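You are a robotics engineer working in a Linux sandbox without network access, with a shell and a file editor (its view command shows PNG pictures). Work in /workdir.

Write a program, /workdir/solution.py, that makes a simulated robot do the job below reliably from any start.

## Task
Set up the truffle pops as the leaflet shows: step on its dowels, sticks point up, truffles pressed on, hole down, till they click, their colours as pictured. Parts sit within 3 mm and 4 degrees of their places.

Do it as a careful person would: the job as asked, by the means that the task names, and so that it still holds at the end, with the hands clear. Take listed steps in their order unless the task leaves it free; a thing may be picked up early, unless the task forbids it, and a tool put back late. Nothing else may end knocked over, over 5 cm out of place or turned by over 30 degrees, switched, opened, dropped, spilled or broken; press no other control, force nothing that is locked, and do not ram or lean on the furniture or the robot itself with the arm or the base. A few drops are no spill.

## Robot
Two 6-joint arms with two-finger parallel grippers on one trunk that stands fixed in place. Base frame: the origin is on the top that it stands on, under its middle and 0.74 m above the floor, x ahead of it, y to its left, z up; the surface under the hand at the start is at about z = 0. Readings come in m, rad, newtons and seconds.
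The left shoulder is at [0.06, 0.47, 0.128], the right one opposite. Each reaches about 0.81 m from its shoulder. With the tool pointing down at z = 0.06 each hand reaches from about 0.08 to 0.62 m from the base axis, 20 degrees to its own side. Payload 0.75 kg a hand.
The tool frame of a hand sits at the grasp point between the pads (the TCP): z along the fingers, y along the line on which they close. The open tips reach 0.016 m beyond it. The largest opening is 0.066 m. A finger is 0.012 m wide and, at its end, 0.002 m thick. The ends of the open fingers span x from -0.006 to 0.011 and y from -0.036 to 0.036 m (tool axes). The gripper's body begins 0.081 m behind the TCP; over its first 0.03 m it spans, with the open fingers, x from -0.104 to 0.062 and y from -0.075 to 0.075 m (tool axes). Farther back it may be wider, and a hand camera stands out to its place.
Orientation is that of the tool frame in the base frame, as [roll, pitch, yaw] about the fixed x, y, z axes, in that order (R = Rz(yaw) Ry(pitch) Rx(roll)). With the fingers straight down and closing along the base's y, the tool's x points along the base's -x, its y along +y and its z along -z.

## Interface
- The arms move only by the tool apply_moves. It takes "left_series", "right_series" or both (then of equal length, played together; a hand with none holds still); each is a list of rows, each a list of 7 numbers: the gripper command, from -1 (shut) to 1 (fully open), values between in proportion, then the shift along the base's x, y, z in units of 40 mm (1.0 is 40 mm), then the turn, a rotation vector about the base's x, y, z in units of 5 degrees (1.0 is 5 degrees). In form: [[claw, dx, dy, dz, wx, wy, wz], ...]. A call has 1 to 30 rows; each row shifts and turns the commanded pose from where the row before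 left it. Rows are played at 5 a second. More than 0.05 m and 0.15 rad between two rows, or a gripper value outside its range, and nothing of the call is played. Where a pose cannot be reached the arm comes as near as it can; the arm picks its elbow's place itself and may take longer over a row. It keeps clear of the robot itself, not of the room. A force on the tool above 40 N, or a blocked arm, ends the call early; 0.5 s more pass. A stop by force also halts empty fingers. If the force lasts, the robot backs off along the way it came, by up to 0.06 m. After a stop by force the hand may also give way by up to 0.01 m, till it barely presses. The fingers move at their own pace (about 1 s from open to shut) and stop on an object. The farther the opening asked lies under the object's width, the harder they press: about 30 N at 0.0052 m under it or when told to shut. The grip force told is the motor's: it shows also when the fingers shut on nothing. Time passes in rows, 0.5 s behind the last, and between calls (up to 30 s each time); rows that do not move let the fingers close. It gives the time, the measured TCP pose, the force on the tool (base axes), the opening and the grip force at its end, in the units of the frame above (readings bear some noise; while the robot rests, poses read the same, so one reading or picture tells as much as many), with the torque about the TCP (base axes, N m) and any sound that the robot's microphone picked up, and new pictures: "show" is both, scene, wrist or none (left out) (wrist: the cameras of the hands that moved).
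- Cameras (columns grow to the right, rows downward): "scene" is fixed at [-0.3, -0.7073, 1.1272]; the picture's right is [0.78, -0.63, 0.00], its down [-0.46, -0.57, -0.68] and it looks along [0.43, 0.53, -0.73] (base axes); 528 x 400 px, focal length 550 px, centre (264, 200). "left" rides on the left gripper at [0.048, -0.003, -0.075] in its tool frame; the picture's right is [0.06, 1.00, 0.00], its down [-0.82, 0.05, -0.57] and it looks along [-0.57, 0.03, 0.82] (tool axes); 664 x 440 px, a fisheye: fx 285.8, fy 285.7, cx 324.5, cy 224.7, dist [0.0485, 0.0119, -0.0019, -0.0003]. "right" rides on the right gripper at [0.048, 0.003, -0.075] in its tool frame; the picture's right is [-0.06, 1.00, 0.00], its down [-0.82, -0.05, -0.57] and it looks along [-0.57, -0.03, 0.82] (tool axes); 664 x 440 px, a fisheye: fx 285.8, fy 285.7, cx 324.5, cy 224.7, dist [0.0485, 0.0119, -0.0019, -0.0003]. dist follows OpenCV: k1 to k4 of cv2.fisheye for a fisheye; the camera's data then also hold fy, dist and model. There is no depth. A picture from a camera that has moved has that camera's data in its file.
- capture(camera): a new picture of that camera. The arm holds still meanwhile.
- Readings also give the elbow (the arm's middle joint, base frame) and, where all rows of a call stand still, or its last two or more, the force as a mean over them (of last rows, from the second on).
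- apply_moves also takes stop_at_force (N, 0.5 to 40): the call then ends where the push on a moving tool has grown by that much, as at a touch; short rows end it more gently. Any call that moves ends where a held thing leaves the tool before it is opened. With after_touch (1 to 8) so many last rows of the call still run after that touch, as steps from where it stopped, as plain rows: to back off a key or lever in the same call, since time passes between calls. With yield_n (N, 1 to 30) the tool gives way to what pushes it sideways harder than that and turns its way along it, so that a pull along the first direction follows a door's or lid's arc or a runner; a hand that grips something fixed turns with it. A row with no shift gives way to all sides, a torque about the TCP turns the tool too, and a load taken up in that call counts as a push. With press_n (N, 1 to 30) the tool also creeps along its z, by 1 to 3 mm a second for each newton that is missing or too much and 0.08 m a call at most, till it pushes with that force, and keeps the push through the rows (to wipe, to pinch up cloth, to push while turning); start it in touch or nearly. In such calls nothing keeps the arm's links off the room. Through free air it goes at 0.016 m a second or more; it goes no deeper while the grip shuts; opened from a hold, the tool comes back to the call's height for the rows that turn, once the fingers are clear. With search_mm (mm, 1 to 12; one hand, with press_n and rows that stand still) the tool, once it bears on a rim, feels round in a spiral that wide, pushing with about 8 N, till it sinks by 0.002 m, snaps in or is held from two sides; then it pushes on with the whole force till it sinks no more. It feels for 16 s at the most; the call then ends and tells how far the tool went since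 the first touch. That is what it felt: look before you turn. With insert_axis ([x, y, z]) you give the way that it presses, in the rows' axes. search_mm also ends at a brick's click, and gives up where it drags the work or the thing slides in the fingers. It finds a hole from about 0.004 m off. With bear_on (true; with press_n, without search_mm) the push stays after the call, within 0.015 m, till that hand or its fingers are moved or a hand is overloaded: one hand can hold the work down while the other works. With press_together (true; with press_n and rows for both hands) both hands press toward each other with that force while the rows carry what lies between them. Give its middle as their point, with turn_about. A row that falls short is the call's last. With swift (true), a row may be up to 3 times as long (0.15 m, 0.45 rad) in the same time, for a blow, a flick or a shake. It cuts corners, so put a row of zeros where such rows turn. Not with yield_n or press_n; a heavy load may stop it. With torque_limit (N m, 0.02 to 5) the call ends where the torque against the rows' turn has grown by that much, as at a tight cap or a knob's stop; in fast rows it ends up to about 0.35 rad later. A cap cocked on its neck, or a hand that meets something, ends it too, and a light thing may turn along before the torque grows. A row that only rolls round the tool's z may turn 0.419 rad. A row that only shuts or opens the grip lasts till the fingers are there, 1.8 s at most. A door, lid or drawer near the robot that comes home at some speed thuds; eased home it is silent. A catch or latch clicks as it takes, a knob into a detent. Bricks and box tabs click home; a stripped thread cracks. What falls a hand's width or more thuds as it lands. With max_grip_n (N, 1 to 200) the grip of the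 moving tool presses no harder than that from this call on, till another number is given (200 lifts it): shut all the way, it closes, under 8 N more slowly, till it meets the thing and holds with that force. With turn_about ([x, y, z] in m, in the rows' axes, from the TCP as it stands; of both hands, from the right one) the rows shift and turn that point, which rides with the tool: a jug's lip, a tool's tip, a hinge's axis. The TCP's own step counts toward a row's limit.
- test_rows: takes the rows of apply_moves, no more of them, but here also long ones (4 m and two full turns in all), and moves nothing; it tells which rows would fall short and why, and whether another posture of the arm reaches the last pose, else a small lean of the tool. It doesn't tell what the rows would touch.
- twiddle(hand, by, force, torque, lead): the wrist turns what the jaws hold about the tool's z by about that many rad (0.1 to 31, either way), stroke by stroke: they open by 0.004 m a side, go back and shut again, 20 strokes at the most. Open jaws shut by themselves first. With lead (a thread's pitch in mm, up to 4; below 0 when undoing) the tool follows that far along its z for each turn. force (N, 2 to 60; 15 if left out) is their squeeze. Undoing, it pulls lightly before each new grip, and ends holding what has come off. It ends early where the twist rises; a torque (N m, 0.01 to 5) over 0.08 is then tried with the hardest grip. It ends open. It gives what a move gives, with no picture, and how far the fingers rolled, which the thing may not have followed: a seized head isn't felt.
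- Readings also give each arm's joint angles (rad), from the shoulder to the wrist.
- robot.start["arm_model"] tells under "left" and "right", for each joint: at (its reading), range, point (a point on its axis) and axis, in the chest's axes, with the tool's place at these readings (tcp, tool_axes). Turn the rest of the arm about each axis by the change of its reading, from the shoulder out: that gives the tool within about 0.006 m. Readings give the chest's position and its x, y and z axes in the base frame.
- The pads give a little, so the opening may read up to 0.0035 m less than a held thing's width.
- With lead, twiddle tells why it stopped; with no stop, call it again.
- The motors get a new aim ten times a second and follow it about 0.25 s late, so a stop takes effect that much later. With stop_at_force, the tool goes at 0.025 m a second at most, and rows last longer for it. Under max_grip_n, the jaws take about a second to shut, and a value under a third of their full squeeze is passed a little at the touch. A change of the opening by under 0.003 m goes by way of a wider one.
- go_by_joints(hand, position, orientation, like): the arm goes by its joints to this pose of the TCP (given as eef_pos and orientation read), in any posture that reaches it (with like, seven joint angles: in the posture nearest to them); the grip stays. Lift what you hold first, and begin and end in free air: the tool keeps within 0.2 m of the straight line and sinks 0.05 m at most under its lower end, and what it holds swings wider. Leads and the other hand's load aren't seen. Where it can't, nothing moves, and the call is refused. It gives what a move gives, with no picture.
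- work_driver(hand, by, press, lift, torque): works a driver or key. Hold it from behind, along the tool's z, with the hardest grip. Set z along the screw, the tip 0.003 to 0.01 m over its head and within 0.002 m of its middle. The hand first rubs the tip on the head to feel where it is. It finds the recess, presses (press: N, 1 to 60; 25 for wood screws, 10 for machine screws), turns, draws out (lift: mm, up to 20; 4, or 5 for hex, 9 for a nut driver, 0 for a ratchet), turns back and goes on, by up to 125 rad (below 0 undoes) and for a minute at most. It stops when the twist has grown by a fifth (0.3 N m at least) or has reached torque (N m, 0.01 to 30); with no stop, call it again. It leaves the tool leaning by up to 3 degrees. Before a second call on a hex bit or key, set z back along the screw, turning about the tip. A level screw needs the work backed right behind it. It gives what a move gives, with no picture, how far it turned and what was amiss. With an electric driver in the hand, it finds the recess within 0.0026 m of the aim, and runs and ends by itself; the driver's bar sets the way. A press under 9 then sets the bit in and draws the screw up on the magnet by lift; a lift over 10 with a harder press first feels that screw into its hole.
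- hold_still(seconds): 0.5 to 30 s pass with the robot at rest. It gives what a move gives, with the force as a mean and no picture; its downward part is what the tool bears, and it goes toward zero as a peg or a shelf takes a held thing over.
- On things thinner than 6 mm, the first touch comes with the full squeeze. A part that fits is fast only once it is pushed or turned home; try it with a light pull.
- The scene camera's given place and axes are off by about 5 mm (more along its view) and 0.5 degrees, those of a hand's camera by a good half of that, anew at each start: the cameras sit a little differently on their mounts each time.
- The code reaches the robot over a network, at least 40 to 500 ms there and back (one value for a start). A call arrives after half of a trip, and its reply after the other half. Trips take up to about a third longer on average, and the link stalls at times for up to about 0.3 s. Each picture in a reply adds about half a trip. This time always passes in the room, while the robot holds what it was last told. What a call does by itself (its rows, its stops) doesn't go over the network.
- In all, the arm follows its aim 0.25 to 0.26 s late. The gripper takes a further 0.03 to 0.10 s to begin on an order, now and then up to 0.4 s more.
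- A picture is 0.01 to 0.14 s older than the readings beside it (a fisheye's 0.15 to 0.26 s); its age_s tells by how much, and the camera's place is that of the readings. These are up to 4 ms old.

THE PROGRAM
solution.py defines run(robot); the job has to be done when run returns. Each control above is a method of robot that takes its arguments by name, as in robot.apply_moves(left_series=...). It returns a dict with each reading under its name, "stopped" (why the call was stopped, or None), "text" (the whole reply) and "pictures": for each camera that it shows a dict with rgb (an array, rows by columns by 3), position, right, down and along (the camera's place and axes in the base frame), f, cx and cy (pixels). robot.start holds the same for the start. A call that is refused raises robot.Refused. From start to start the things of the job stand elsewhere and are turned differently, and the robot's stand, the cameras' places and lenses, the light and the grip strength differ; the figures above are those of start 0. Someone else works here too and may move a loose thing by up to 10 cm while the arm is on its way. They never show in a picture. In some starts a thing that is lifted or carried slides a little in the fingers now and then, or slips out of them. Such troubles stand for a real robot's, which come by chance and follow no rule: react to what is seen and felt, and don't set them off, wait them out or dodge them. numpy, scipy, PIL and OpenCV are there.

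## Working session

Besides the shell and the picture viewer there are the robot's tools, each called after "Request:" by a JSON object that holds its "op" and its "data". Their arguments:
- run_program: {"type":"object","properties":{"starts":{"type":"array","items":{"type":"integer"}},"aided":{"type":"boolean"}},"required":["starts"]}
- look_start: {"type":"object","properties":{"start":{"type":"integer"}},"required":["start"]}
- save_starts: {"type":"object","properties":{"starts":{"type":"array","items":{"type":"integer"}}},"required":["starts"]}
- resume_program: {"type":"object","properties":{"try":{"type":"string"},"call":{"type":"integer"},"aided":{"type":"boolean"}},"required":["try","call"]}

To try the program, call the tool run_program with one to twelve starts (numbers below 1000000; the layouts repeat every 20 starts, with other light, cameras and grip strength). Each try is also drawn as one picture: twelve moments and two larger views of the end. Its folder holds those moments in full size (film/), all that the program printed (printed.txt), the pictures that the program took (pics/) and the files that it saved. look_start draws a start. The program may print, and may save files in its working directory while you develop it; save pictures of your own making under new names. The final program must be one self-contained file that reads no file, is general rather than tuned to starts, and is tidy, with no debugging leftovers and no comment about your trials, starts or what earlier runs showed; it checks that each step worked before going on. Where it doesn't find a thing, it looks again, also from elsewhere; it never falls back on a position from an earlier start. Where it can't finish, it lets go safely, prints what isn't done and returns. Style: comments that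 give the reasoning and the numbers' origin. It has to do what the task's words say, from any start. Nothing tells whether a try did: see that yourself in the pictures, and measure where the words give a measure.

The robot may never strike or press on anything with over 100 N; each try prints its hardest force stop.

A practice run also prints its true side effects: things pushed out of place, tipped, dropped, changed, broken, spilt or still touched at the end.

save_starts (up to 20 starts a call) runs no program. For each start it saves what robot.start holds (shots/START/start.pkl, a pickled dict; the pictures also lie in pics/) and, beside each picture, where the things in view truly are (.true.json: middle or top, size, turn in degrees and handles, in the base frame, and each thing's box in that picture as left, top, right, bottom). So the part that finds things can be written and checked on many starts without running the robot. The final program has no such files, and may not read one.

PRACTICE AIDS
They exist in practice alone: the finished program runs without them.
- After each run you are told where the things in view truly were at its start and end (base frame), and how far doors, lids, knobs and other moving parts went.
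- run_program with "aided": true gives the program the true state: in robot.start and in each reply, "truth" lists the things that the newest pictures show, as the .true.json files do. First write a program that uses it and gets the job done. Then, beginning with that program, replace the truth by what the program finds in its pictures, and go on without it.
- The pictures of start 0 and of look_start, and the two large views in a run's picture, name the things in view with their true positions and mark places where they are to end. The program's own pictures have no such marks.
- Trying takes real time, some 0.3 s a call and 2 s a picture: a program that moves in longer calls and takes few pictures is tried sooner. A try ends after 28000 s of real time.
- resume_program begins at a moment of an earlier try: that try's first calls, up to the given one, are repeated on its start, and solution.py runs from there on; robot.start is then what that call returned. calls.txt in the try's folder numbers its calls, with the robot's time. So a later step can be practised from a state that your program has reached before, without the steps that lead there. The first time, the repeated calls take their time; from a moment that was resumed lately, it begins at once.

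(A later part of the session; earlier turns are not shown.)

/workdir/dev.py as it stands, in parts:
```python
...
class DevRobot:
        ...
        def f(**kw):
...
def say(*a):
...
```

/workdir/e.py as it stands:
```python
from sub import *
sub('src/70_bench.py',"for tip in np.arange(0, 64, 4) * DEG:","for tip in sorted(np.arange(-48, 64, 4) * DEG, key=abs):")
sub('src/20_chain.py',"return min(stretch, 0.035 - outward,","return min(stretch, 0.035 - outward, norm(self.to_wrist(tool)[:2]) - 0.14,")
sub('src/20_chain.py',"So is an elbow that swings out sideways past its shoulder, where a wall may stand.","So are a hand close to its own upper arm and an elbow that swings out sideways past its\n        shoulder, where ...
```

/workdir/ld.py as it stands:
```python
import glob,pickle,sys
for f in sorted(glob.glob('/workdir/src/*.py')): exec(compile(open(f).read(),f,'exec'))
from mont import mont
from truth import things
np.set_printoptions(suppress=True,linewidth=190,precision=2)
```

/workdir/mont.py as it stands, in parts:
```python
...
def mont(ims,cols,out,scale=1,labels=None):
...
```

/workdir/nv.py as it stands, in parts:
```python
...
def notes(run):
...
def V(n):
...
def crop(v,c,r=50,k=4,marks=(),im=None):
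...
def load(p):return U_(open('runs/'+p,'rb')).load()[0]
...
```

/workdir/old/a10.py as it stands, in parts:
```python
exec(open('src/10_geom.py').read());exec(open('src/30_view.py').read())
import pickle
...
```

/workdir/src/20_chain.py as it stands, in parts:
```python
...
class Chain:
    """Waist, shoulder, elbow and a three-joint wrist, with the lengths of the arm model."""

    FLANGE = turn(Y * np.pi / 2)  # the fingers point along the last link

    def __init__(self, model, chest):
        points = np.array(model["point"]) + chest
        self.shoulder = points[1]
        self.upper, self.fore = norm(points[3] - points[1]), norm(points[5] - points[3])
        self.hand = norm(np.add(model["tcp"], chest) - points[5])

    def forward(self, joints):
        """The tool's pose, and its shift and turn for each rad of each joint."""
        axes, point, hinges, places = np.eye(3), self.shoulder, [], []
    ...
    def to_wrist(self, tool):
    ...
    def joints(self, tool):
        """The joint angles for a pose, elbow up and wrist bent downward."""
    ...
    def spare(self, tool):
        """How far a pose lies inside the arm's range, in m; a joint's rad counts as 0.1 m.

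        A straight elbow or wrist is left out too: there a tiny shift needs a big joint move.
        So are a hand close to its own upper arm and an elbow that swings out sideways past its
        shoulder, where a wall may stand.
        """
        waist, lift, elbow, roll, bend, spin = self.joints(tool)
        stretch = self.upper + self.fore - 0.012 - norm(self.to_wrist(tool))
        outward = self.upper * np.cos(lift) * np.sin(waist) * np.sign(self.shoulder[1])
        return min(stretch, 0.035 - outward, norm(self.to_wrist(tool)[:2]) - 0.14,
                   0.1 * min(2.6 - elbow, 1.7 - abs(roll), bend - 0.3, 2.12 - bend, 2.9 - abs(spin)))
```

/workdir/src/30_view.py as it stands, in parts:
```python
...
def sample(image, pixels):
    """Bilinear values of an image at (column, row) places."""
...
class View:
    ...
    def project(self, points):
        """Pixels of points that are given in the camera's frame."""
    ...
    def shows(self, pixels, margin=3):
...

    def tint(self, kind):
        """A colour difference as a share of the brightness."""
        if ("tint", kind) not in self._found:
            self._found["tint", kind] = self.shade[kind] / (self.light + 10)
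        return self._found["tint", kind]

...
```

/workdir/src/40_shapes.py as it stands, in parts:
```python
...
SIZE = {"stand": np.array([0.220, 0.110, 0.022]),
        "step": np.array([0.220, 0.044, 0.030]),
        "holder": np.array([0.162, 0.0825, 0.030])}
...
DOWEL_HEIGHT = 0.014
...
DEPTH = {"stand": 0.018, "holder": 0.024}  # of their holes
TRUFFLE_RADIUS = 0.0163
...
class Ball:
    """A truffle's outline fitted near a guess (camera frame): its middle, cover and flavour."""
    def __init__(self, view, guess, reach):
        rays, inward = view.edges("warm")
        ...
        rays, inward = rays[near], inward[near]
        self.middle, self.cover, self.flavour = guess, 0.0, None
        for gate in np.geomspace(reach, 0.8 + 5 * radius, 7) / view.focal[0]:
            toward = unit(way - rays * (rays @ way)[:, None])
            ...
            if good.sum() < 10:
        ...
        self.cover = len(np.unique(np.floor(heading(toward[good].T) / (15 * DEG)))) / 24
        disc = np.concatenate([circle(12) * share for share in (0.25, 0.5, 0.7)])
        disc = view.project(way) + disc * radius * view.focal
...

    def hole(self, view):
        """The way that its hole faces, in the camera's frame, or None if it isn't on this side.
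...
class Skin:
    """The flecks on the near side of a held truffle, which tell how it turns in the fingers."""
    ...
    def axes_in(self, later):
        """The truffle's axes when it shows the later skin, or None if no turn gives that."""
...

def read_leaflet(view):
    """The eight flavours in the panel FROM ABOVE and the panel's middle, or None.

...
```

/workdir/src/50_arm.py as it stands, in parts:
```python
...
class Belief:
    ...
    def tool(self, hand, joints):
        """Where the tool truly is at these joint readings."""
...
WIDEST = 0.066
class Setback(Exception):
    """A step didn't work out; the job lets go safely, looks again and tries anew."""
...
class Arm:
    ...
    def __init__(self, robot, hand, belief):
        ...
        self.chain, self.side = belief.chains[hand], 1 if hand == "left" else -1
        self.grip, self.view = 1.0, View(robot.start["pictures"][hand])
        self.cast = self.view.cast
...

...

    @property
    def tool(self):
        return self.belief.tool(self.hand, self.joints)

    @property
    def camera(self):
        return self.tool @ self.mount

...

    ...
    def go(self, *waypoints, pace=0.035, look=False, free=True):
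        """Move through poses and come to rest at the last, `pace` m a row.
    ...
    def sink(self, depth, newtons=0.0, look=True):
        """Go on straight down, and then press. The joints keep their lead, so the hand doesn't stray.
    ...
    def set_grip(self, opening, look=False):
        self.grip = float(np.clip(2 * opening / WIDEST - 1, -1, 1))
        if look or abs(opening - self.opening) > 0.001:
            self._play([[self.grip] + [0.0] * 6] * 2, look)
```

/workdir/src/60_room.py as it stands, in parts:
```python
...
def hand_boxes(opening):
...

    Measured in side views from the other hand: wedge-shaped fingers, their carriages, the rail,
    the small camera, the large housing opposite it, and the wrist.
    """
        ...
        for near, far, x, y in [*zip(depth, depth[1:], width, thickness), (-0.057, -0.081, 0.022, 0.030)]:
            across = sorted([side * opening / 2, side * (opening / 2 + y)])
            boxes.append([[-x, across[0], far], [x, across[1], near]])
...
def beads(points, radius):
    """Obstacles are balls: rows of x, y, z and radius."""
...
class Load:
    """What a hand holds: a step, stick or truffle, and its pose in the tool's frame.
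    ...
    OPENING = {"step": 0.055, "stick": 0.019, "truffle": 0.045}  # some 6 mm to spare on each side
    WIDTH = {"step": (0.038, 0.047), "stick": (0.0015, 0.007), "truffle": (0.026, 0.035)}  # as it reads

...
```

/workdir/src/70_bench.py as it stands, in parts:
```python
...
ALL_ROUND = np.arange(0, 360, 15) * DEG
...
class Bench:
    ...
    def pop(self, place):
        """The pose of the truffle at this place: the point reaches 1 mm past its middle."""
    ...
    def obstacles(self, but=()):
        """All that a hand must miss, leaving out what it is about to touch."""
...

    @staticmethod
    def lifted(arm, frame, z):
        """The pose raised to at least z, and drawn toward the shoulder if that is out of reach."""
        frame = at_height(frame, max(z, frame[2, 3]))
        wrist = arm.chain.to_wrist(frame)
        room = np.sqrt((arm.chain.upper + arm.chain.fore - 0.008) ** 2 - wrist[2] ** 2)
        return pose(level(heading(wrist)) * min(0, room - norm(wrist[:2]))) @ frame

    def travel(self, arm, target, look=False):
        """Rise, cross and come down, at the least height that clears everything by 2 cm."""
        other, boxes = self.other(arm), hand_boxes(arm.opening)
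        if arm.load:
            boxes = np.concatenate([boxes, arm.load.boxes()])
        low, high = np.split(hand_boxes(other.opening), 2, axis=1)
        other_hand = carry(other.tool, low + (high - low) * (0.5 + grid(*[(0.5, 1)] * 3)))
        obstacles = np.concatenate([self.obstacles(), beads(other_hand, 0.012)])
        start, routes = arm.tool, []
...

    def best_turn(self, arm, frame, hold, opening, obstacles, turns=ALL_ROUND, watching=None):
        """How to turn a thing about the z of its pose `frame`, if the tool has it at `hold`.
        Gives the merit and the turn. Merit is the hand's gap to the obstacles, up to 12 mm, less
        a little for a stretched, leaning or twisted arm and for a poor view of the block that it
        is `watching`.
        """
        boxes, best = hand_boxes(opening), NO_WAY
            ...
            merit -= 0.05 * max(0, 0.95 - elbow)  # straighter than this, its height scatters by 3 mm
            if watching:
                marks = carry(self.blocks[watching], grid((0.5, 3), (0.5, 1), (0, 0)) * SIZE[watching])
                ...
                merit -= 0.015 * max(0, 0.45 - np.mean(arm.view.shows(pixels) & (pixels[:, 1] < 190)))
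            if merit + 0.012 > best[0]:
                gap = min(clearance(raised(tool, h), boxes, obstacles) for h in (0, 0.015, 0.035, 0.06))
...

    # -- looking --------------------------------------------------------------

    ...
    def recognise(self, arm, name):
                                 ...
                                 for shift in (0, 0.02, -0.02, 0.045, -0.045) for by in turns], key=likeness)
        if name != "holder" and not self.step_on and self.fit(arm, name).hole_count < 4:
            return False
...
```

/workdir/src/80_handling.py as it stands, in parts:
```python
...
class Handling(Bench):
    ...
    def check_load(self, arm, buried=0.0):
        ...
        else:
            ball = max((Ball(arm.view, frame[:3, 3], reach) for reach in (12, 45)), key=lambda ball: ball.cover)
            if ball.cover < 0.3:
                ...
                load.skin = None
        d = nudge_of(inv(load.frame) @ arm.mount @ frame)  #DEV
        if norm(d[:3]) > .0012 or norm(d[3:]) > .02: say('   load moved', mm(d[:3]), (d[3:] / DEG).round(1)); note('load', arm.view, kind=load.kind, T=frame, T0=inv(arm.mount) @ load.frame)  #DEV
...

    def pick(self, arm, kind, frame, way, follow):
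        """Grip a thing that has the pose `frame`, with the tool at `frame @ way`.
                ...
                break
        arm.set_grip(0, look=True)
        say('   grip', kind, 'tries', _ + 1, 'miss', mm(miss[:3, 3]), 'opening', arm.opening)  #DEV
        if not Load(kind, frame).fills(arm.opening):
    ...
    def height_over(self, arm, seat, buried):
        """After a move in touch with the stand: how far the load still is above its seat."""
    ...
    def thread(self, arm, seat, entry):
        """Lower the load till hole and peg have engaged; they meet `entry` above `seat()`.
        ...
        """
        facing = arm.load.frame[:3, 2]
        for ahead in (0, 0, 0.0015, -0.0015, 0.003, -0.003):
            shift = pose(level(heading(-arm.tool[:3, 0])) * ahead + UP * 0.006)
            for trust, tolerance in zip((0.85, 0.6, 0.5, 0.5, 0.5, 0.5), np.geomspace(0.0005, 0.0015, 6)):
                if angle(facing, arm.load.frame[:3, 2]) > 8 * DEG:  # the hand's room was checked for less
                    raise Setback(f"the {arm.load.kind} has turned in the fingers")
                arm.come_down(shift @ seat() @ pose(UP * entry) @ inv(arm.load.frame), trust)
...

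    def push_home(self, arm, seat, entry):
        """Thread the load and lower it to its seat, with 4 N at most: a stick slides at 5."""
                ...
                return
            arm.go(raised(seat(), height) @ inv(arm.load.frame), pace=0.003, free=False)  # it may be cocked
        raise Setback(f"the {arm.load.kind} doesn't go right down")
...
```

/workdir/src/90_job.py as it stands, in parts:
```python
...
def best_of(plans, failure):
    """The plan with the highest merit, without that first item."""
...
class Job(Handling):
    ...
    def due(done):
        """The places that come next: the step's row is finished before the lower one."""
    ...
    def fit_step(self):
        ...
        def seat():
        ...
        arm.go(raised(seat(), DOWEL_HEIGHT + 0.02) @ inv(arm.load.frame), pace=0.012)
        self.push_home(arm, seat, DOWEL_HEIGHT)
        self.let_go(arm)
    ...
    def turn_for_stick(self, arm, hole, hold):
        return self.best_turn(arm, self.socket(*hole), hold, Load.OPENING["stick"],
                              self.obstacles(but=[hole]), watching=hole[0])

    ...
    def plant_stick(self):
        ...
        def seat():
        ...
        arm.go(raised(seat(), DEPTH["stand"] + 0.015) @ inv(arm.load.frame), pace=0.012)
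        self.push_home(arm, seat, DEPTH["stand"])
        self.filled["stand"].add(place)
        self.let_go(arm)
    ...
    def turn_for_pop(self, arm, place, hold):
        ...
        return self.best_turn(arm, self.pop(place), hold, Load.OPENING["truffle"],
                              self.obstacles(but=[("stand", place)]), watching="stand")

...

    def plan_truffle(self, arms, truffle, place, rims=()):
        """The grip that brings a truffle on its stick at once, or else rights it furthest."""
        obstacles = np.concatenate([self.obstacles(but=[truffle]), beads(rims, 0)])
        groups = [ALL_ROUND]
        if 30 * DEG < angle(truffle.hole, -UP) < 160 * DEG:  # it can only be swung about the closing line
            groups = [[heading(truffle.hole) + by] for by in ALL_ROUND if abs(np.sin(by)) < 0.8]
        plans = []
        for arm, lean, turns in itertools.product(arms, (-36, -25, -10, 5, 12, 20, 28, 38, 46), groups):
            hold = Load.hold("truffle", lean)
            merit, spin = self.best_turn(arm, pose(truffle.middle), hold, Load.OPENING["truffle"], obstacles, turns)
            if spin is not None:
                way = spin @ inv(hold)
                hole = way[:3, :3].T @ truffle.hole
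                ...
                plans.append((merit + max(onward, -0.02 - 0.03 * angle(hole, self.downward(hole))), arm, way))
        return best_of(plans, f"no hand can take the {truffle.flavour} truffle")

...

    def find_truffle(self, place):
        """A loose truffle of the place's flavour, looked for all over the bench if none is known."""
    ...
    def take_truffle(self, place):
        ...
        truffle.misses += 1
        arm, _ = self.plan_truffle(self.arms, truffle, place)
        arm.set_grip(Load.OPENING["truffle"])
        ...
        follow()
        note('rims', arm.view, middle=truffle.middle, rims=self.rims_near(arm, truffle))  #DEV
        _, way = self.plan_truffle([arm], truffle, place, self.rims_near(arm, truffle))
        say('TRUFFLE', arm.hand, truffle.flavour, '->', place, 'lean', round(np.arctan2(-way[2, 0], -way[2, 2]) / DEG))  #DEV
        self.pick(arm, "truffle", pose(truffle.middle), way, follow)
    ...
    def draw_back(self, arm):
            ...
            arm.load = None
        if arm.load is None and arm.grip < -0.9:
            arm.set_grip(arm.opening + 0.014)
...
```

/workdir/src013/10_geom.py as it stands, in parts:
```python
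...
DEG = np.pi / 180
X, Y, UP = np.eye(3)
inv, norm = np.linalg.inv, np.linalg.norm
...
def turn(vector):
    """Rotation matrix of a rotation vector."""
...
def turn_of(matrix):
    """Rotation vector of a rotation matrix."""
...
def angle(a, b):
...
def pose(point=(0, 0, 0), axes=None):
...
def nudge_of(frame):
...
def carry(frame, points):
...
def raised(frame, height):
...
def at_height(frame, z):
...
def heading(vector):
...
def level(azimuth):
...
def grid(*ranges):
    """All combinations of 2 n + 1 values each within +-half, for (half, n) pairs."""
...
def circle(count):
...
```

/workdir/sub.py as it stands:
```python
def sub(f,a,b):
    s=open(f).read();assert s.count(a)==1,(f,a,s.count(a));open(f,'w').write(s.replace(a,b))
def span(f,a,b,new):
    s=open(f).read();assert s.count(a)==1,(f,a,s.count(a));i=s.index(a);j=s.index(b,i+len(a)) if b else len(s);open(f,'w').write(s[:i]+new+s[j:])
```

View /workdir/v/m.png

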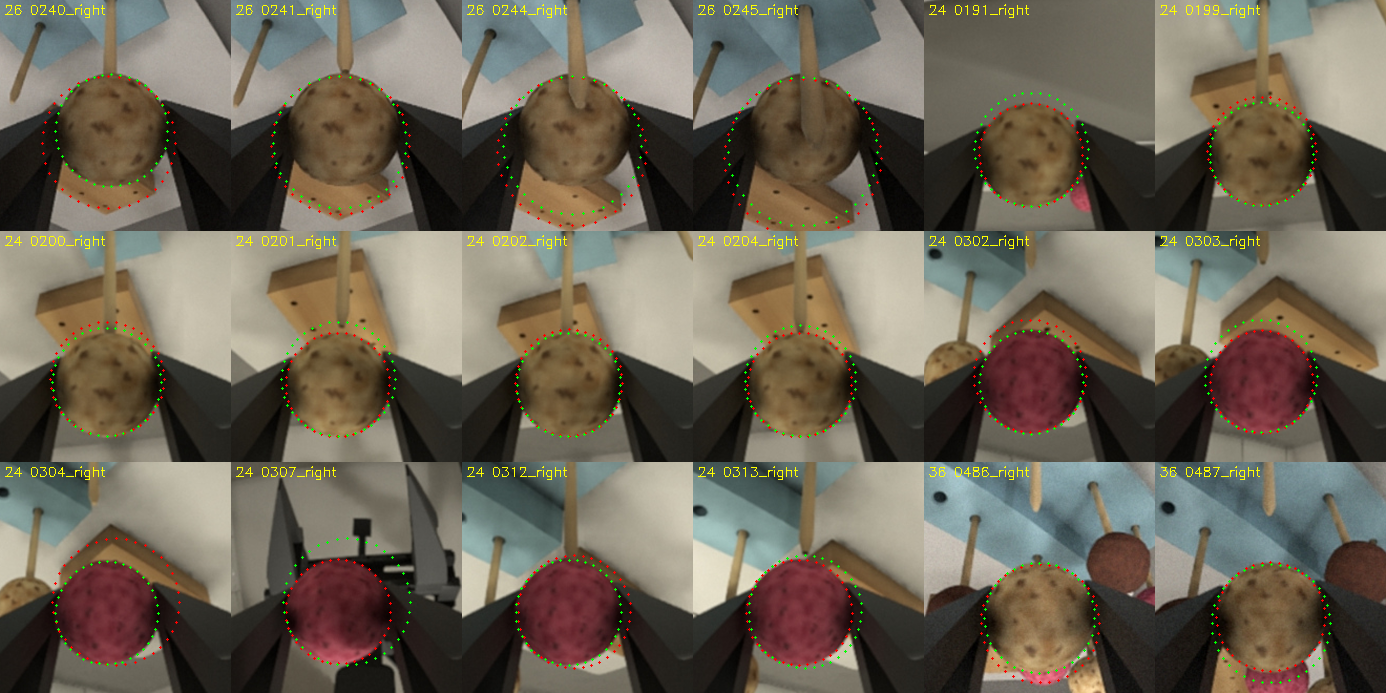

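```bash
cd /workdir && cp -r src src015
cat > e1.py <<'E'
from sub import *
# held truffle
sub('src/40_shapes.py','''        self.middle, self.cover, self.flavour = guess, 0.0, None
''','''        self.middle, self.cover, self.support, self.flavour = guess, 0.0, 0, None
''')
sub('src/40_shapes.py','''        disc = np.concatenate([circle(12)''','''        exact = np.abs(angle(rays, way) - radius) < 1 / view.focal[0]
        self.support = np.sum(exact & (np.sum(toward * inward, axis=1) > 0.98)) / radius
        disc = np.concatenate([circle(12)''')
E
python3 e1.py; python3 - <<'E'
from nv import *
import json
for run in sorted(glob.glob('runs/015_*'))+sorted(glob.glob('runs/013_*')):
  last=None
  for n in notes(run[5:]):
    if n['tag']=='load' and n['kind']=='truffle' and norm(n['T'][:3,3]-n['T0'][:3,3])>.003:
        v=V(n);B=[Ball(v,n['T0'][:3,3],r) for r in (3,12,45)]
        print(run[5:],n['id'][:4],round(norm(n['T0'][:3,3]),3),'|',*[f"{norm(b.middle-n['T0'][:3,3])*1e3:.0f}mm r{norm(b.middle):.3f} c{b.cover:.2f} s{b.support:.0f} |" for b in B])
j=load('015_start24/ck/446.pkl');a=j.arms[1];print(a.joints,a.chain.joints(a.tool))
j=load('015_start24/ck/500.pkl');a=j.arms[1];print(a.joints,a.chain.joints(a.tool))
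E
```

```text
015_start24 0191 0.087 | 8mm r0.095 c0.79 s1233 | 8mm r0.095 c0.79 s1233 | 8mm r0.095 c0.79 s1233 |
015_start24 0199 0.095 | 2mm r0.093 c0.58 s624 | 3mm r0.092 c0.58 s617 | 28mm r0.069 c0.42 s121 |
015_start24 0200 0.091 | 4mm r0.094 c0.46 s784 | 0mm r0.091 c0.46 s576 | 3mm r0.088 c0.50 s517 |
015_start24 0201 0.086 | 5mm r0.091 c0.42 s618 | 9mm r0.095 c0.54 s829 | 1mm r0.087 c0.38 s491 |
015_start24 0202 0.095 | 2mm r0.093 c0.50 s675 | 3mm r0.092 c0.50 s653 | 28mm r0.068 c0.29 s104 |
015_start24 0203 0.092 | 2mm r0.094 c0.46 s778 | 3mm r0.089 c0.42 s561 | 4mm r0.088 c0.50 s505 |
015_start24 0204 0.089 | 3mm r0.092 c0.46 s678 | 6mm r0.095 c0.54 s853 | 2mm r0.087 c0.38 s440 |
015_start24 0302 0.095 | 1mm r0.096 c0.58 s830 | 8mm r0.088 c0.54 s578 | 20mm r0.076 c0.42 s148 |
015_start24 0303 0.088 | 8mm r0.096 c0.50 s915 | 8mm r0.096 c0.50 s915 | 20mm r0.069 c0.33 s235 |
015_start24 0304 0.096 | 1mm r0.095 c0.54 s780 | 10mm r0.086 c0.42 s477 | 18mm r0.079 c0.38 s317 |
015_start24 0307 0.078 | 16mm r0.093 c0.33 s674 | 17mm r0.094 c0.83 s1262 | 17mm r0.094 c0.83 s1262 |
015_start24 0312 0.094 | 0mm r0.094 c0.62 s989 | 6mm r0.088 c0.42 s306 | 6mm r0.088 c0.46 s306 |
015_start24 0313 0.087 | 6mm r0.093 c0.67 s1077 | 6mm r0.093 c0.67 s1077 | 14mm r0.074 c0.33 s306 |
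015_start24 0314 0.093 | 0mm r0.094 c0.62 s978 | 5mm r0.088 c0.50 s350 | 5mm r0.088 c0.50 s334 |
015_start24 0315 0.089 | 5mm r0.093 c0.67 s1083 | 5mm r0.093 c0.67 s1083 | 13mm r0.076 c0.33 s361 |
015_start24 0510 0.093 | 1mm r0.093 c0.62 s769 | 1mm r0.093 c0.62 s775 | 7mm r0.086 c0.50 s341 |
015_start24 0511 0.086 | 7mm r0.093 c0.54 s688 | 7mm r0.093 c0.54 s688 | 16mm r0.071 c0.46 s264 |
015_start25 0520 0.09 | 3mm r0.088 c0.50 s881 | 3mm r0.087 c0.79 s1295 | 3mm r0.087 c0.79 s1295 |
015_start25 0780 0.093 | 4mm r0.089 c0.96 s1310 | 4mm r0.089 c0.96 s1310 | 4mm r0.089 c0.96 s1310 |
015_start26 0240 0.088 | 0mm r0.088 c0.58 s773 | 0mm r0.088 c0.58 s773 | 14mm r0.074 c0.62 s351 |
015_start26 0241 0.074 | 14mm r0.088 c0.54 s838 | 3mm r0.071 c0.58 s375 | 3mm r0.071 c0.54 s320 |
015_start26 0244 0.071 | 14mm r0.084 c0.33 s478 | 5mm r0.066 c0.50 s312 | 5mm r0.066 c0.50 s209 |
015_start26 0245 0.066 | 12mm r0.077 c0.29 s268 | 4mm r0.062 c0.46 s199 | 4mm r0.062 c0.46 s140 |
015_start26 0271 0.089 | 9mm r0.098 c0.83 s1306 | 9mm r0.098 c0.83 s1306 | 9mm r0.098 c0.83 s1306 |
015_start26 0391 0.087 | 2mm r0.085 c0.50 s784 | 4mm r0.084 c0.71 s999 | 4mm r0.084 c0.71 s994 |
015_start29 0463 0.095 | 0mm r0.095 c0.00 s0 | 4mm r0.094 c0.79 s1033 | 4mm r0.094 c0.79 s1033 |
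015_start36 0486 0.089 | 1mm r0.091 c0.50 s659 | 7mm r0.083 c0.54 s424 | 7mm r0.083 c0.54 s404 |
015_start36 0487 0.083 | 6mm r0.088 c0.42 s604 | 8mm r0.091 c0.54 s769 | 14mm r0.069 c0.50 s159 |
013_start0 0178 0.093 | 10mm r0.083 c0.42 s621 | 7mm r0.087 c0.83 s986 | 7mm r0.087 c0.83 s986 |
013_start1 0220 0.087 | 6mm r0.093 c0.79 s1359 | 6mm r0.093 c0.79 s1359 | 6mm r0.093 c0.79 s1359 |
013_start1 0258 0.075 | 6mm r0.080 c0.42 s494 | 0mm r0.074 c0.42 s330 | 16mm r0.090 c0.83 s1145 |
013_start14 0273 0.085 | 3mm r0.088 c0.42 s743 | 4mm r0.081 c0.79 s1099 | 4mm r0.081 c0.79 s1099 |
013_start14 0349 0.084 | 2mm r0.083 c0.46 s664 | 3mm r0.081 c0.67 s916 | 3mm r0.081 c0.67 s921 |
013_start2 0256 0.098 | 4mm r0.094 c0.88 s1154 | 4mm r0.094 c0.88 s1154 | 4mm r0.094 c0.88 s1154 |
013_start2 0308 0.086 | 4mm r0.083 c0.83 s1019 | 4mm r0.083 c0.83 s1009 | 4mm r0.083 c0.83 s1009 |
013_start3 0390 0.093 | 0mm r0.093 c0.00 s0 | 8mm r0.087 c0.92 s1280 | 8mm r0.087 c0.92 s1280 |
013_start9 0288 0.1 | 4mm r0.096 c0.75 s1140 | 4mm r0.096 c0.75 s1140 | 4mm r0.096 c0.75 s1140 |
013_start9 0312 0.09 | 4mm r0.086 c0.42 s368 | 4mm r0.087 c0.71 s734 | 4mm r0.087 c0.71 s734 |
[ 0.86 -0.79  0.8  -0.12  2.19 -0.19] [ 0.87 -0.8   0.81 -0.13  2.18 -0.24]
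[ 0.87 -0.84  0.82 -0.24  2.19 -0.37] [ 0.88 -0.84  0.83 -0.25  2.19 -0.42]
```

```bash
cd /workdir && cat > e2.py <<'E'
from sub import *
H='src/80_handling.py';J='src/90_job.py';B='src/70_bench.py';R='src/60_room.py';A='src/50_arm.py';S='src/40_shapes.py'
span(H,'''            ball = max((Ball(arm.view, frame[:3, 3], reach)''','''        d = nudge_of(inv(load.frame)''','''            frame = self.held_truffle(arm.view, load, frame)
''')
sub(H,'''    def pick(self, arm, kind''','''    @staticmethod
    def held_truffle(view, load, frame):
        """Its pose anew. Flecks at rest outweigh its outline, which wood behind it may blur."""
        axes = load.skin and load.skin.axes_in(Skin(view, frame))
        if axes is not None and norm(turn_of(axes @ frame[:3, :3].T)) < 2.5 * DEG:
            return frame
        ball = max((Ball(view, frame[:3, 3], reach) for reach in (3, 12, 45)), key=lambda ball: ball.support)
        if ball.cover < 0.3:
            raise Setback("the truffle isn't to be seen in the fingers")
        axes = load.skin and load.skin.axes_in(Skin(view, pose(ball.middle)))
        if load.skin: say('      skin', round(load.skin.match, 2))  #DEV
        if axes is None and angle(ball.middle, frame[:3, 3]) > DEG:
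            load.skin = None
        return pose(ball.middle, frame[:3, :3] if axes is None else axes)

    def pick(self, arm, kind''')
sub(H,'''        arm.set_grip(0, look=True)
''','''        arm.set_grip(Load.SQUEEZE[kind], look=True)
''')
sub(J,'''        arm.set_grip(0, look=True)
''','''        arm.set_grip(Load.SQUEEZE["truffle"], look=True)
''')
sub(R,'''    WIDTH = {''','''    SQUEEZE = {"step": 0.034, "stick": 0.0, "truffle": 0.023}  # full force, but too little to flick it away
    WIDTH = {''')
sub(J,'arm.load is None and arm.grip < -0.9:','arm.load is None and arm.asked in Load.SQUEEZE.values():')
sub(A,'self.grip, self.view = 1.0, View','self.asked, self.view = WIDEST, View')
sub(A,'''    @property
    def camera(self):''','''    @property
    def grip(self):
        return float(np.clip(2 * self.asked / WIDEST - 1, -1, 1))

    @property
    def camera(self):''')
sub(A,'''        self.grip = float(np.clip(2 * opening / WIDEST - 1, -1, 1))
''','''        self.asked = opening
''')
sub(H,'''                if angle(facing, arm.load.frame[:3, 2]) > 8 * DEG:  # the hand's room was checked for less
''','''                turned = angle(facing, arm.load.frame[:3, 2]) > 8 * DEG  # the hand's room was checked for less
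                if turned or arm.load.skin is not skin:
''')
sub(H,'''        facing = arm.load.frame[:3, 2]
        for ahead''','''        facing, skin = arm.load.frame[:3, 2], arm.load.skin
        for ahead''')
span(H,'''    def push_home(self''','''            arm.go(raised(seat(), height) @ inv(arm.load.frame), pace=0.003''','''    def push_home(self, arm, seat, entry, tolerance):
        """Thread the load and lower it to its seat, with 4 N at most: a stick slides at 5."""
        height = self.thread(arm, seat, entry)
        for newtons in (1, 2.5, 4):
            arm.sink(max(height, 0), newtons)
            height = self.height_over(arm, seat, entry)
            if height < tolerance:
                return
''')
sub(J,'self.push_home(arm, seat, DOWEL_HEIGHT)','self.push_home(arm, seat, DOWEL_HEIGHT, 0.003)')
sub(J,'''        self.push_home(arm, seat, DEPTH["stand"])
''','''        # Seen from its end, a stick's height errs by up to 6 mm; it drops the rest of the way itself.
        self.push_home(arm, seat, DEPTH["stand"], 0.008)
''')
span(B,'''        """The pose raised to at least z''','''    def travel''','''        """The pose raised to at least z; drawn toward the shoulder, or tipped, to stay in reach."""
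        frame = at_height(frame, max(z, frame[2, 3]))
        for _ in range(6):
            wrist = arm.chain.to_wrist(frame)
            room = np.sqrt((arm.chain.upper + arm.chain.fore - 0.008) ** 2 - wrist[2] ** 2)
            frame = pose(level(heading(wrist)) * min(0, room - norm(wrist[:2]))) @ frame
            joints = arm.chain.joints(frame)
            joints[4] = min(joints[4], Chain.BEND)
            reached = arm.chain.forward(joints)[0]
            frame[:3, :3] = reached[:3, :3]
        return reached

''')
sub('src/20_chain.py','''along the last link
''','''along the last link
    BEND = 2.1  # the wrist's end at 2.2 rad, less its error
''')
sub('src/20_chain.py','2.12 - bend','self.BEND - bend')
sub(B,'hole_count < 4','hole_count < 3')
sub(R,'''sorted([side * opening / 2, side''','''sorted([side * max(opening / 2 - 0.008, 0), side''')
sub(R,'''    Measured in side views from the other hand: wedge-shaped fingers, their carriages, the rail,
    the small camera, the large housing opposite it, and the wrist.''','''    Measured in side views from the other hand: wedge-shaped fingers with the 8 mm that they close
    by, their carriages, the rail, the small camera, the large housing opposite it, and the wrist.''')
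# rims
span(J,'''    @staticmethod
    def rims_near''','''    def find_truffle''','')
sub(S,'''def read_leaflet(view):''','''def find_rims(view, middle):
    """Points on the tray's rim or the board's edge beside a truffle, about 5 mm below its middle.

    Only edges that run straight for 4 cm count, which shadows don't, and these are carried on
    where the truffle or the fingers hide them.
    """
    cell, eye = 0.00125, view.frame[:3, 3]
    fingers = ndimage.maximum_filter(ndimage.minimum_filter(view.light < 0.22 * view.white, 13), 25)
    rims = []
    for yaw in np.arange(0, 180, 4) * DEG:
        points = middle - UP * 0.005 + grid((0.035, 28), (0.06, 24), (0, 0)).reshape(57, 49, 3) @ turn(UP * yaw)
        pixels = view.pixels(points)
        seen = angle(points - eye, middle - eye) > 1.2 * TRUFFLE_RADIUS / norm(middle - eye)
        seen &= view.shows(pixels, 8) & (sample(np.uint8(fingers), pixels) == 0)
        slope = np.gradient(np.log(sample(view.light, pixels) + 10), cell, axis=0)
        votes, count = (ndimage.uniform_filter1d(image, 17, mode="constant")
                        for image in (np.clip(slope / 50, -1, 1) * seen, 1.0 * seen))
        rims.append(points[ndimage.maximum_filter1d((np.abs(votes) > 0.85 * count) & (count > 0.65), 17)])
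    return np.unique(np.round(np.concatenate(rims) / 0.002), axis=0) * 0.002


def read_leaflet(view):''')
span(J,'''        obstacles = np.concatenate([self.obstacles(but=[truffle]), beads(rims, 0)])''','''            if spin is not None:
                way = spin''','''        obstacles = np.concatenate([self.obstacles(but=[truffle]), beads(rims, 0)])
        groups = [ALL_ROUND]
        if 30 * DEG < angle(truffle.hole, -UP) < 160 * DEG:  # then each turn leads to another hold
            groups = heading(truffle.hole) + ALL_ROUND[:, None]
        plans = []
        for arm, lean, turns in itertools.product(arms, (-36, -25, -10, 5, 12, 20, 28, 38, 46), groups):
            hold = Load.hold("truffle", lean)
            merit, spin = self.best_turn(arm, pose(truffle.middle), hold, Load.OPENING["truffle"], obstacles, turns)
''')
sub(J,'''rims=self.rims_near(arm, truffle))''','''rims=find_rims(arm.view, truffle.middle))''')
sub(J,'''        _, way = self.plan_truffle([arm], truffle, place, self.rims_near(arm, truffle))
''','''        arm, way = self.plan_truffle(truffle, place, find_rims(arm.view, truffle.middle))
''')
sub(J,'def plan_truffle(self, arms, truffle, place, rims=()):','def plan_truffle(self, truffle, place, rims=()):')
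sub(J,'itertools.product(arms, (-36','itertools.product(self.arms, (-36')
sub(J,'self.plan_truffle(self.arms, truffle, place)','self.plan_truffle(truffle, place)')
sub(J,'''        return best_of(plans, f"no hand can take''','''        if not plans and len(rims):  # it lies in a corner: a fingertip has to graze the rim
            return self.plan_truffle(truffle, place, rims[rims[:, 2] > 0] - UP * 0.006)
        return best_of(plans, f"no hand can take''')
E
python3 e2.py; cat > r1.py <<'E'
from nv import *
import time
ims=[];L=[]
for run in sorted(glob.glob(f'runs/{sys.argv[1]}_*')):
    for n in notes(run[5:]):
        if n['tag']=='rims':
            v=V(n);t=time.time();R=find_rims(v,n['middle']);t=time.time()-t
            if min(norm((R-n['middle'])[:,:2],axis=1).min(initial=1)-.005,norm((n['rims']-n['middle'])[:,:2],axis=1).min(initial=1)+(len(n['rims'])<20))<.025:
                ims.append(crop(v,v.pixels(n['middle']),80,1.1,[(v.pixels(R[::2]),(0,0,255))]));L.append(run[-2:]+' '+n['id'])
print(len(ims),t,len(R));mont(ims[:64],8,'v/m.png',1,L)
E
python3 r1.py 015
```

```text
62 0.07664871215820312 535
```

View /workdir/v/m.png

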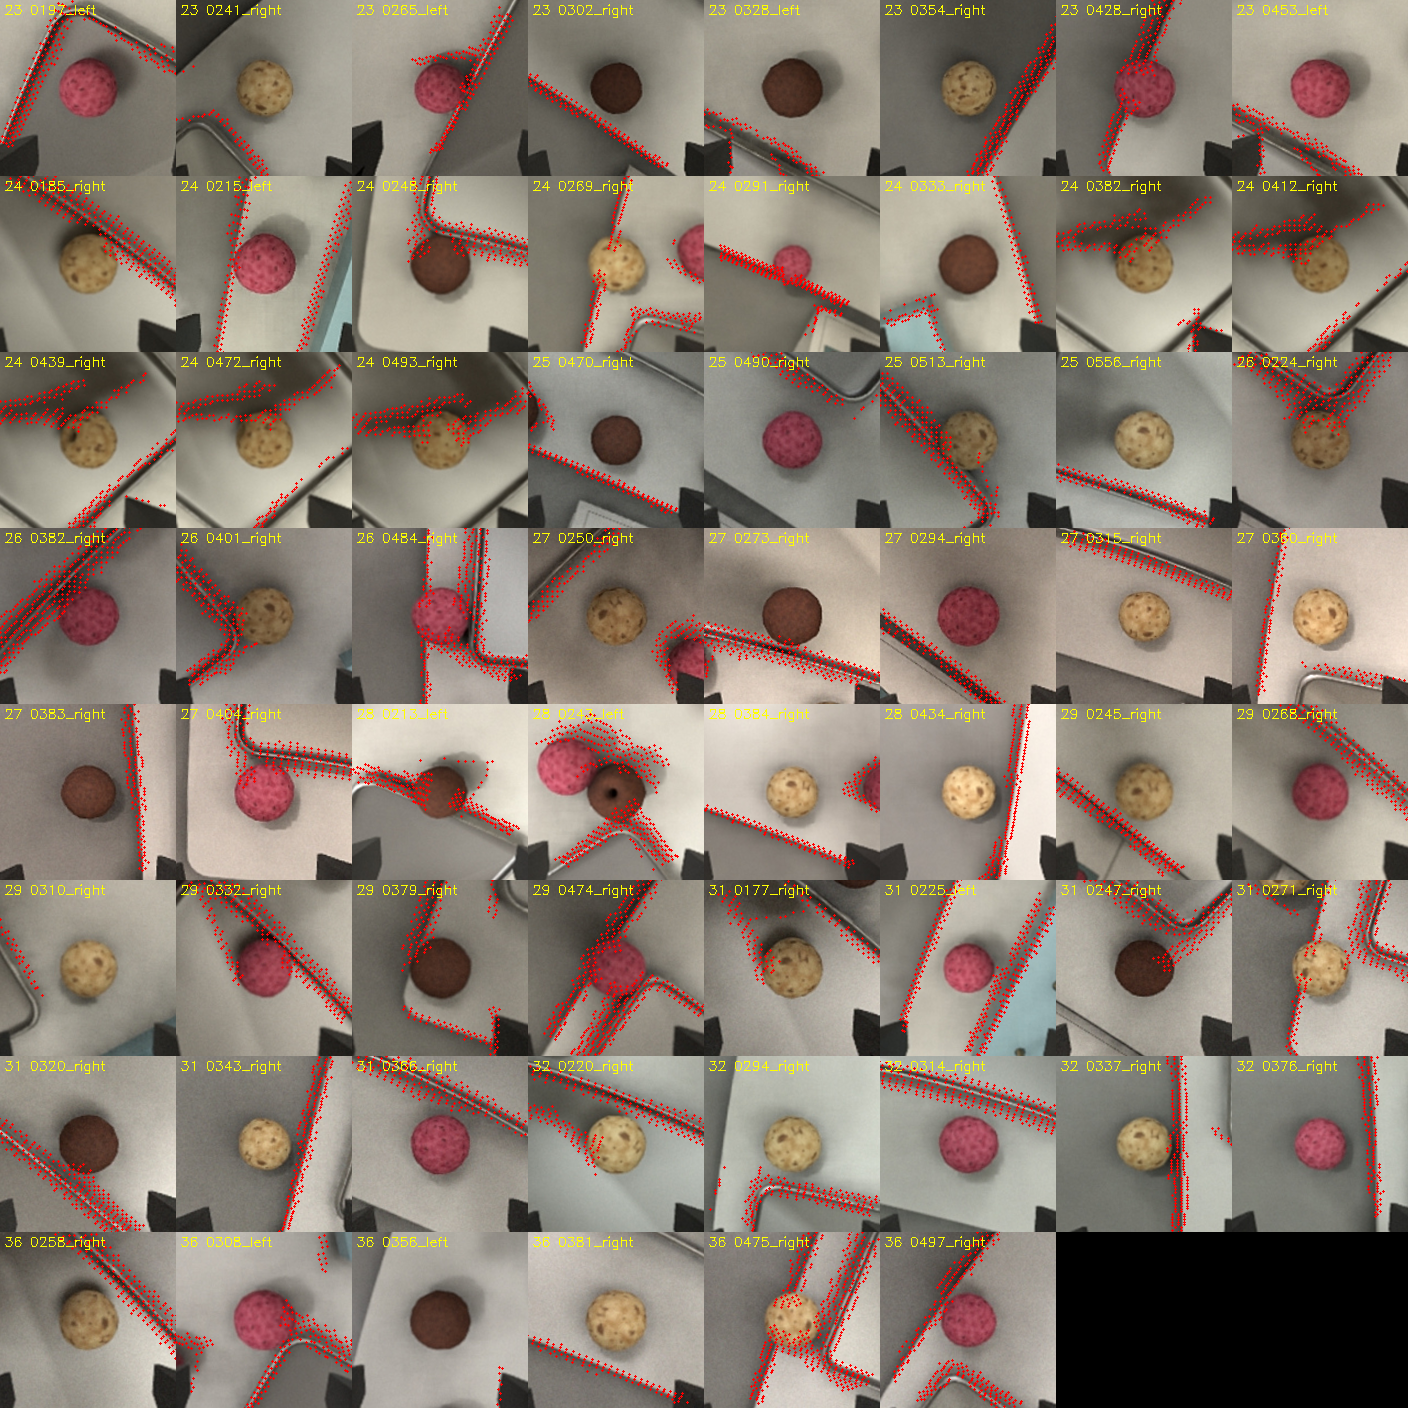

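```bash
cd /workdir && cat > e3.py <<'E'
from sub import *
H='src/80_handling.py';J='src/90_job.py';B='src/70_bench.py';R='src/60_room.py';A='src/50_arm.py';S='src/40_shapes.py'
sub(S,'''cell, axis=0)
        votes, count''','''cell, axis=0)
        slope -= ndimage.median_filter(slope, size=(9, 1))  # without the soft shading
        votes, count''')
sub(S,'np.clip(slope / 50, -1, 1)','np.clip(slope / 25, -1, 1)')
sub(S,'Only edges that run','Only sharp edges that run')
sub(J,'''        if not plans and len(rims):  # it lies in a corner: a fingertip has to graze the rim
            return self.plan_truffle(truffle, place, rims[rims[:, 2] > 0] - UP * 0.006)
''','')
sub(J,'''        obstacles = np.concatenate([self.obstacles(but=[truffle]), beads(rims, 0)])
        groups = [ALL_ROUND]
''','''        def on_rims(tool):  # fingers that shut across the rim would drag the tray along
            along, across = np.abs(np.array([tool[:3, 1], np.cross(tool[:3, 1], UP)]) @ (rims - truffle.middle).T)
            return 0.005 * np.sqrt(np.sum((0.013 < along) & (along < 0.033) & (across < 0.012)))

        obstacles, groups = self.obstacles(but=[truffle]), [ALL_ROUND]
''')
sub(J,'rims=()):','rims=np.zeros((0, 3))):')
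sub(J,'Load.OPENING["truffle"], obstacles, turns)','Load.OPENING["truffle"], obstacles, turns, on_rims)')
sub(J,'watching=hole[0])','toll=self.poor_view(arm, hole[0]))')
sub(J,'watching="stand")','toll=self.poor_view(arm, "stand"))')
sub(B,'turns=ALL_ROUND, watching=None):','turns=ALL_ROUND, toll=lambda tool: 0):')
sub(B,''' and for a poor view of the block that it
        is `watching`.
''',''', and less the `toll` on the tool's pose.
''')
span(B,'''            if watching:''','''            if merit + 0.012''','''            merit -= toll(tool)
''')
sub(B,'''    # -- looking ---''','''    def poor_view(self, arm, name):
        """A toll on poses from which little of a block shows above the fingers."""
        marks = carry(self.blocks[name], grid((0.5, 3), (0.5, 1), (0, 0)) * SIZE[name])

        def toll(tool):
            pixels = arm.view.project(carry(inv(tool @ arm.mount), marks))
            return 0.015 * max(0, 0.45 - np.mean(arm.view.shows(pixels) & (pixels[:, 1] < 190)))
        return toll

    # -- looking ---''')
E
python3 e3.py; cat > r1.py <<'E'
from nv import *
import time
ims=[];L=[];G['say']=lambda *a:0
for run in sorted(glob.glob(f'runs/{sys.argv[1]}_*')):
    ck=sorted(int(f.split('/')[-1][:-4]) for f in glob.glob(run+'/ck/*'))
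    for n in notes(run[5:]):
        if n['tag']=='rims':
            v=V(n);R=find_rims(v,n['middle'])
            if norm((R-n['middle'])[:,:2],axis=1).min(initial=1)<.023:
                j=load(f"{run[5:]}/ck/{max(c for c in ck if c<int(n['id'][:4]))}.pkl")
                for a in j.arms:a.asked=.066
                if not j.truffles: continue
                t=min(j.truffles,key=lambda t:norm(t.middle-n['middle']));t.middle=n['middle'];t0=time.time()
                try:
                    a,w=j.plan_truffle(t,max(j.due(j.topped),key=lambda p:j.pop(p)[1,3]),R)
                    y=w[:3,1];x=np.cross(y,UP);P=[n['middle']-UP*.004+s*y*u+x*k for s in(1,-1) for u in np.linspace(.016,.03,8) for k in(-.009,.009)]
                except Setback as e:print(e);P=np.zeros((0,3))
                ims.append(crop(v,v.pixels(n['middle']),80,1.1,[(v.pixels(R[::2]),(0,0,255)),(v.pixels(P),(0,255,0))]));L.append(run[-2:]+' '+n['id'][:6]+f' {time.time()-t0:.1f}s')
print(len(ims));mont(ims[:64],8,'v/m.png',1,L)
E
python3 r1.py 015
```

```text
38
```

View /workdir/v/m.png

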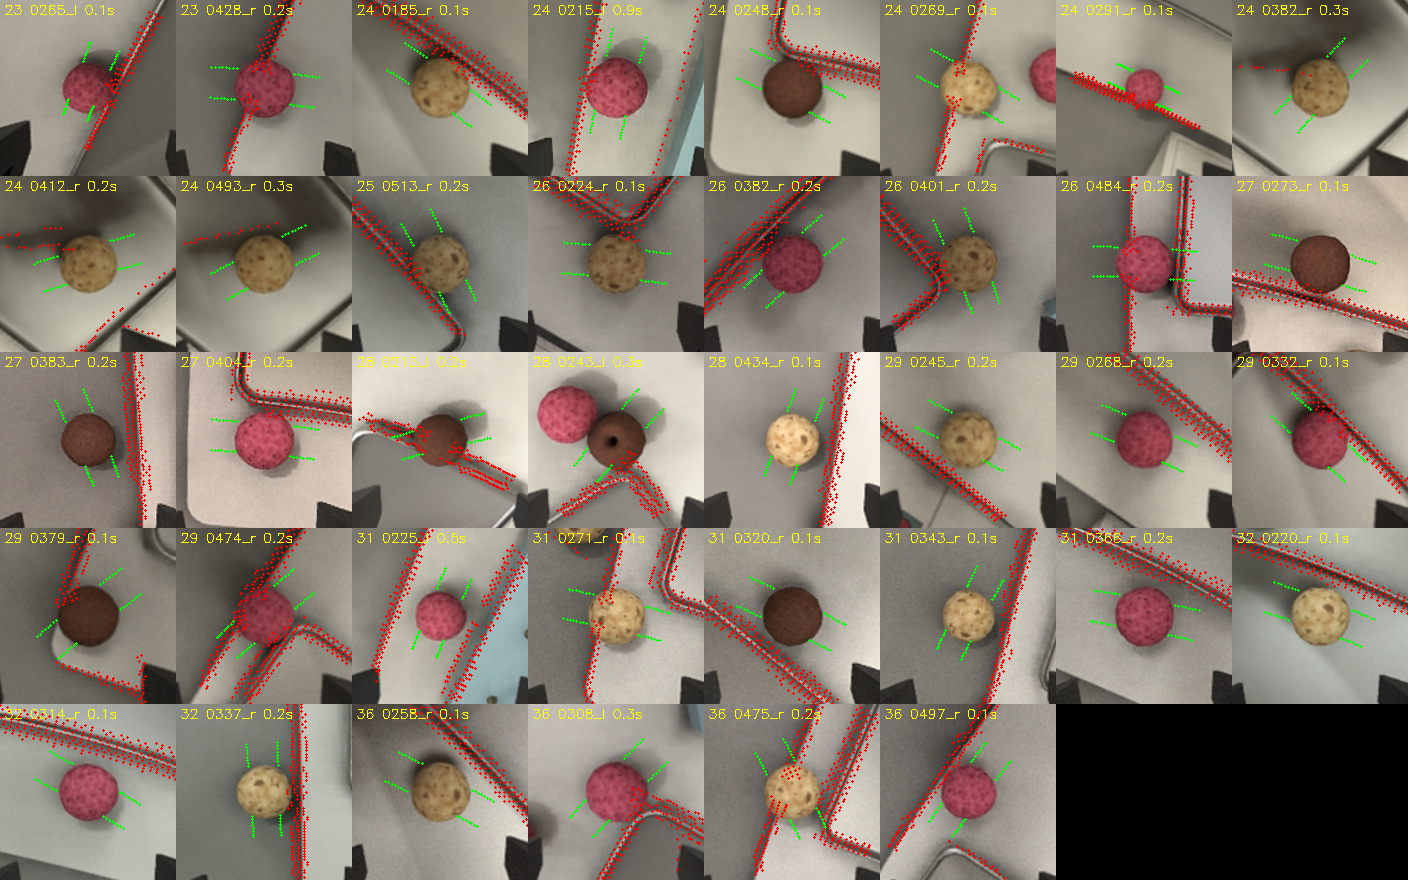

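```bash
cd /workdir && cat > e4.py <<'E'
from sub import *
S='src/40_shapes.py'
span(S,'''def find_rims''','''def read_leaflet''','''def find_rims(view, middle):
    """Points on the tray's rim or the board's edge, from the middle of a truffle that lies near.

    Only sharp edges that run straight for 4 cm count, which shadows don't, and these are carried
    on where the truffle or the fingers hide them.
    """
    eye = view.frame[:3, 3]
    patch = grid((0.035, 28), (0.06, 24), (0, 0)).reshape(57, 49, 3) - UP * 0.005  # at the rim's height
    beyond = patch.copy()  # an edge that seems to pass under the truffle is only seen aslant
    beyond[..., 0] = np.copysign(np.maximum(np.abs(patch[..., 0]), 0.015), patch[..., 0])
    rims = []
    for axes in (turn(UP * yaw) for yaw in np.arange(0, 180, 4) * DEG):
        pixels = view.pixels(middle + patch @ axes)
        seen = angle(middle + patch @ axes - eye, middle - eye) > 1.2 * TRUFFLE_RADIUS / norm(middle - eye)
        seen &= view.clear(pixels)
        slope = np.gradient(np.log(sample(view.light, pixels) + 10), axis=0)
        slope -= ndimage.median_filter(slope, size=(9, 1))  # without the soft shading
        votes, count = (ndimage.uniform_filter1d(image, 17, mode="constant")
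                        for image in (np.clip(slope / 0.03, -1, 1) * seen, 1.0 * seen))
        rims.append(beyond[ndimage.maximum_filter1d((np.abs(votes) > 0.85 * count) & (count > 0.65), 17)] @ axes)
    return np.unique(np.round(np.concatenate(rims) / 0.002), axis=0) * 0.002


''')
sub('src/30_view.py','''    def tint(self''','''    def clear(self, pixels):
        """Whether these pixels lie in the picture and off the black fingers."""
        if "fingers" not in self._found:
            black = cv2.erode(np.uint8(self.soft.max(axis=2) < 0.24 * self.white), np.ones((13, 13)))
            self._found["fingers"] = cv2.dilate(black, np.ones((25, 25)))
        return self.shows(pixels, 8) & (sample(self._found["fingers"], pixels) == 0)

    def tint(self''')
sub('src/90_job.py','@ (rims - truffle.middle).T','@ rims.T')
E
python3 e4.py; sed -i "s/norm((R-n\['middle'\])\[:,:2\]/norm(R[:,:2]/; s/v.pixels(R\[::2\])/v.pixels(R[::2]+n['middle'])/; s/<.023:/<.018:/" r1.py; python3 r1.py 015
```

```text
29
```

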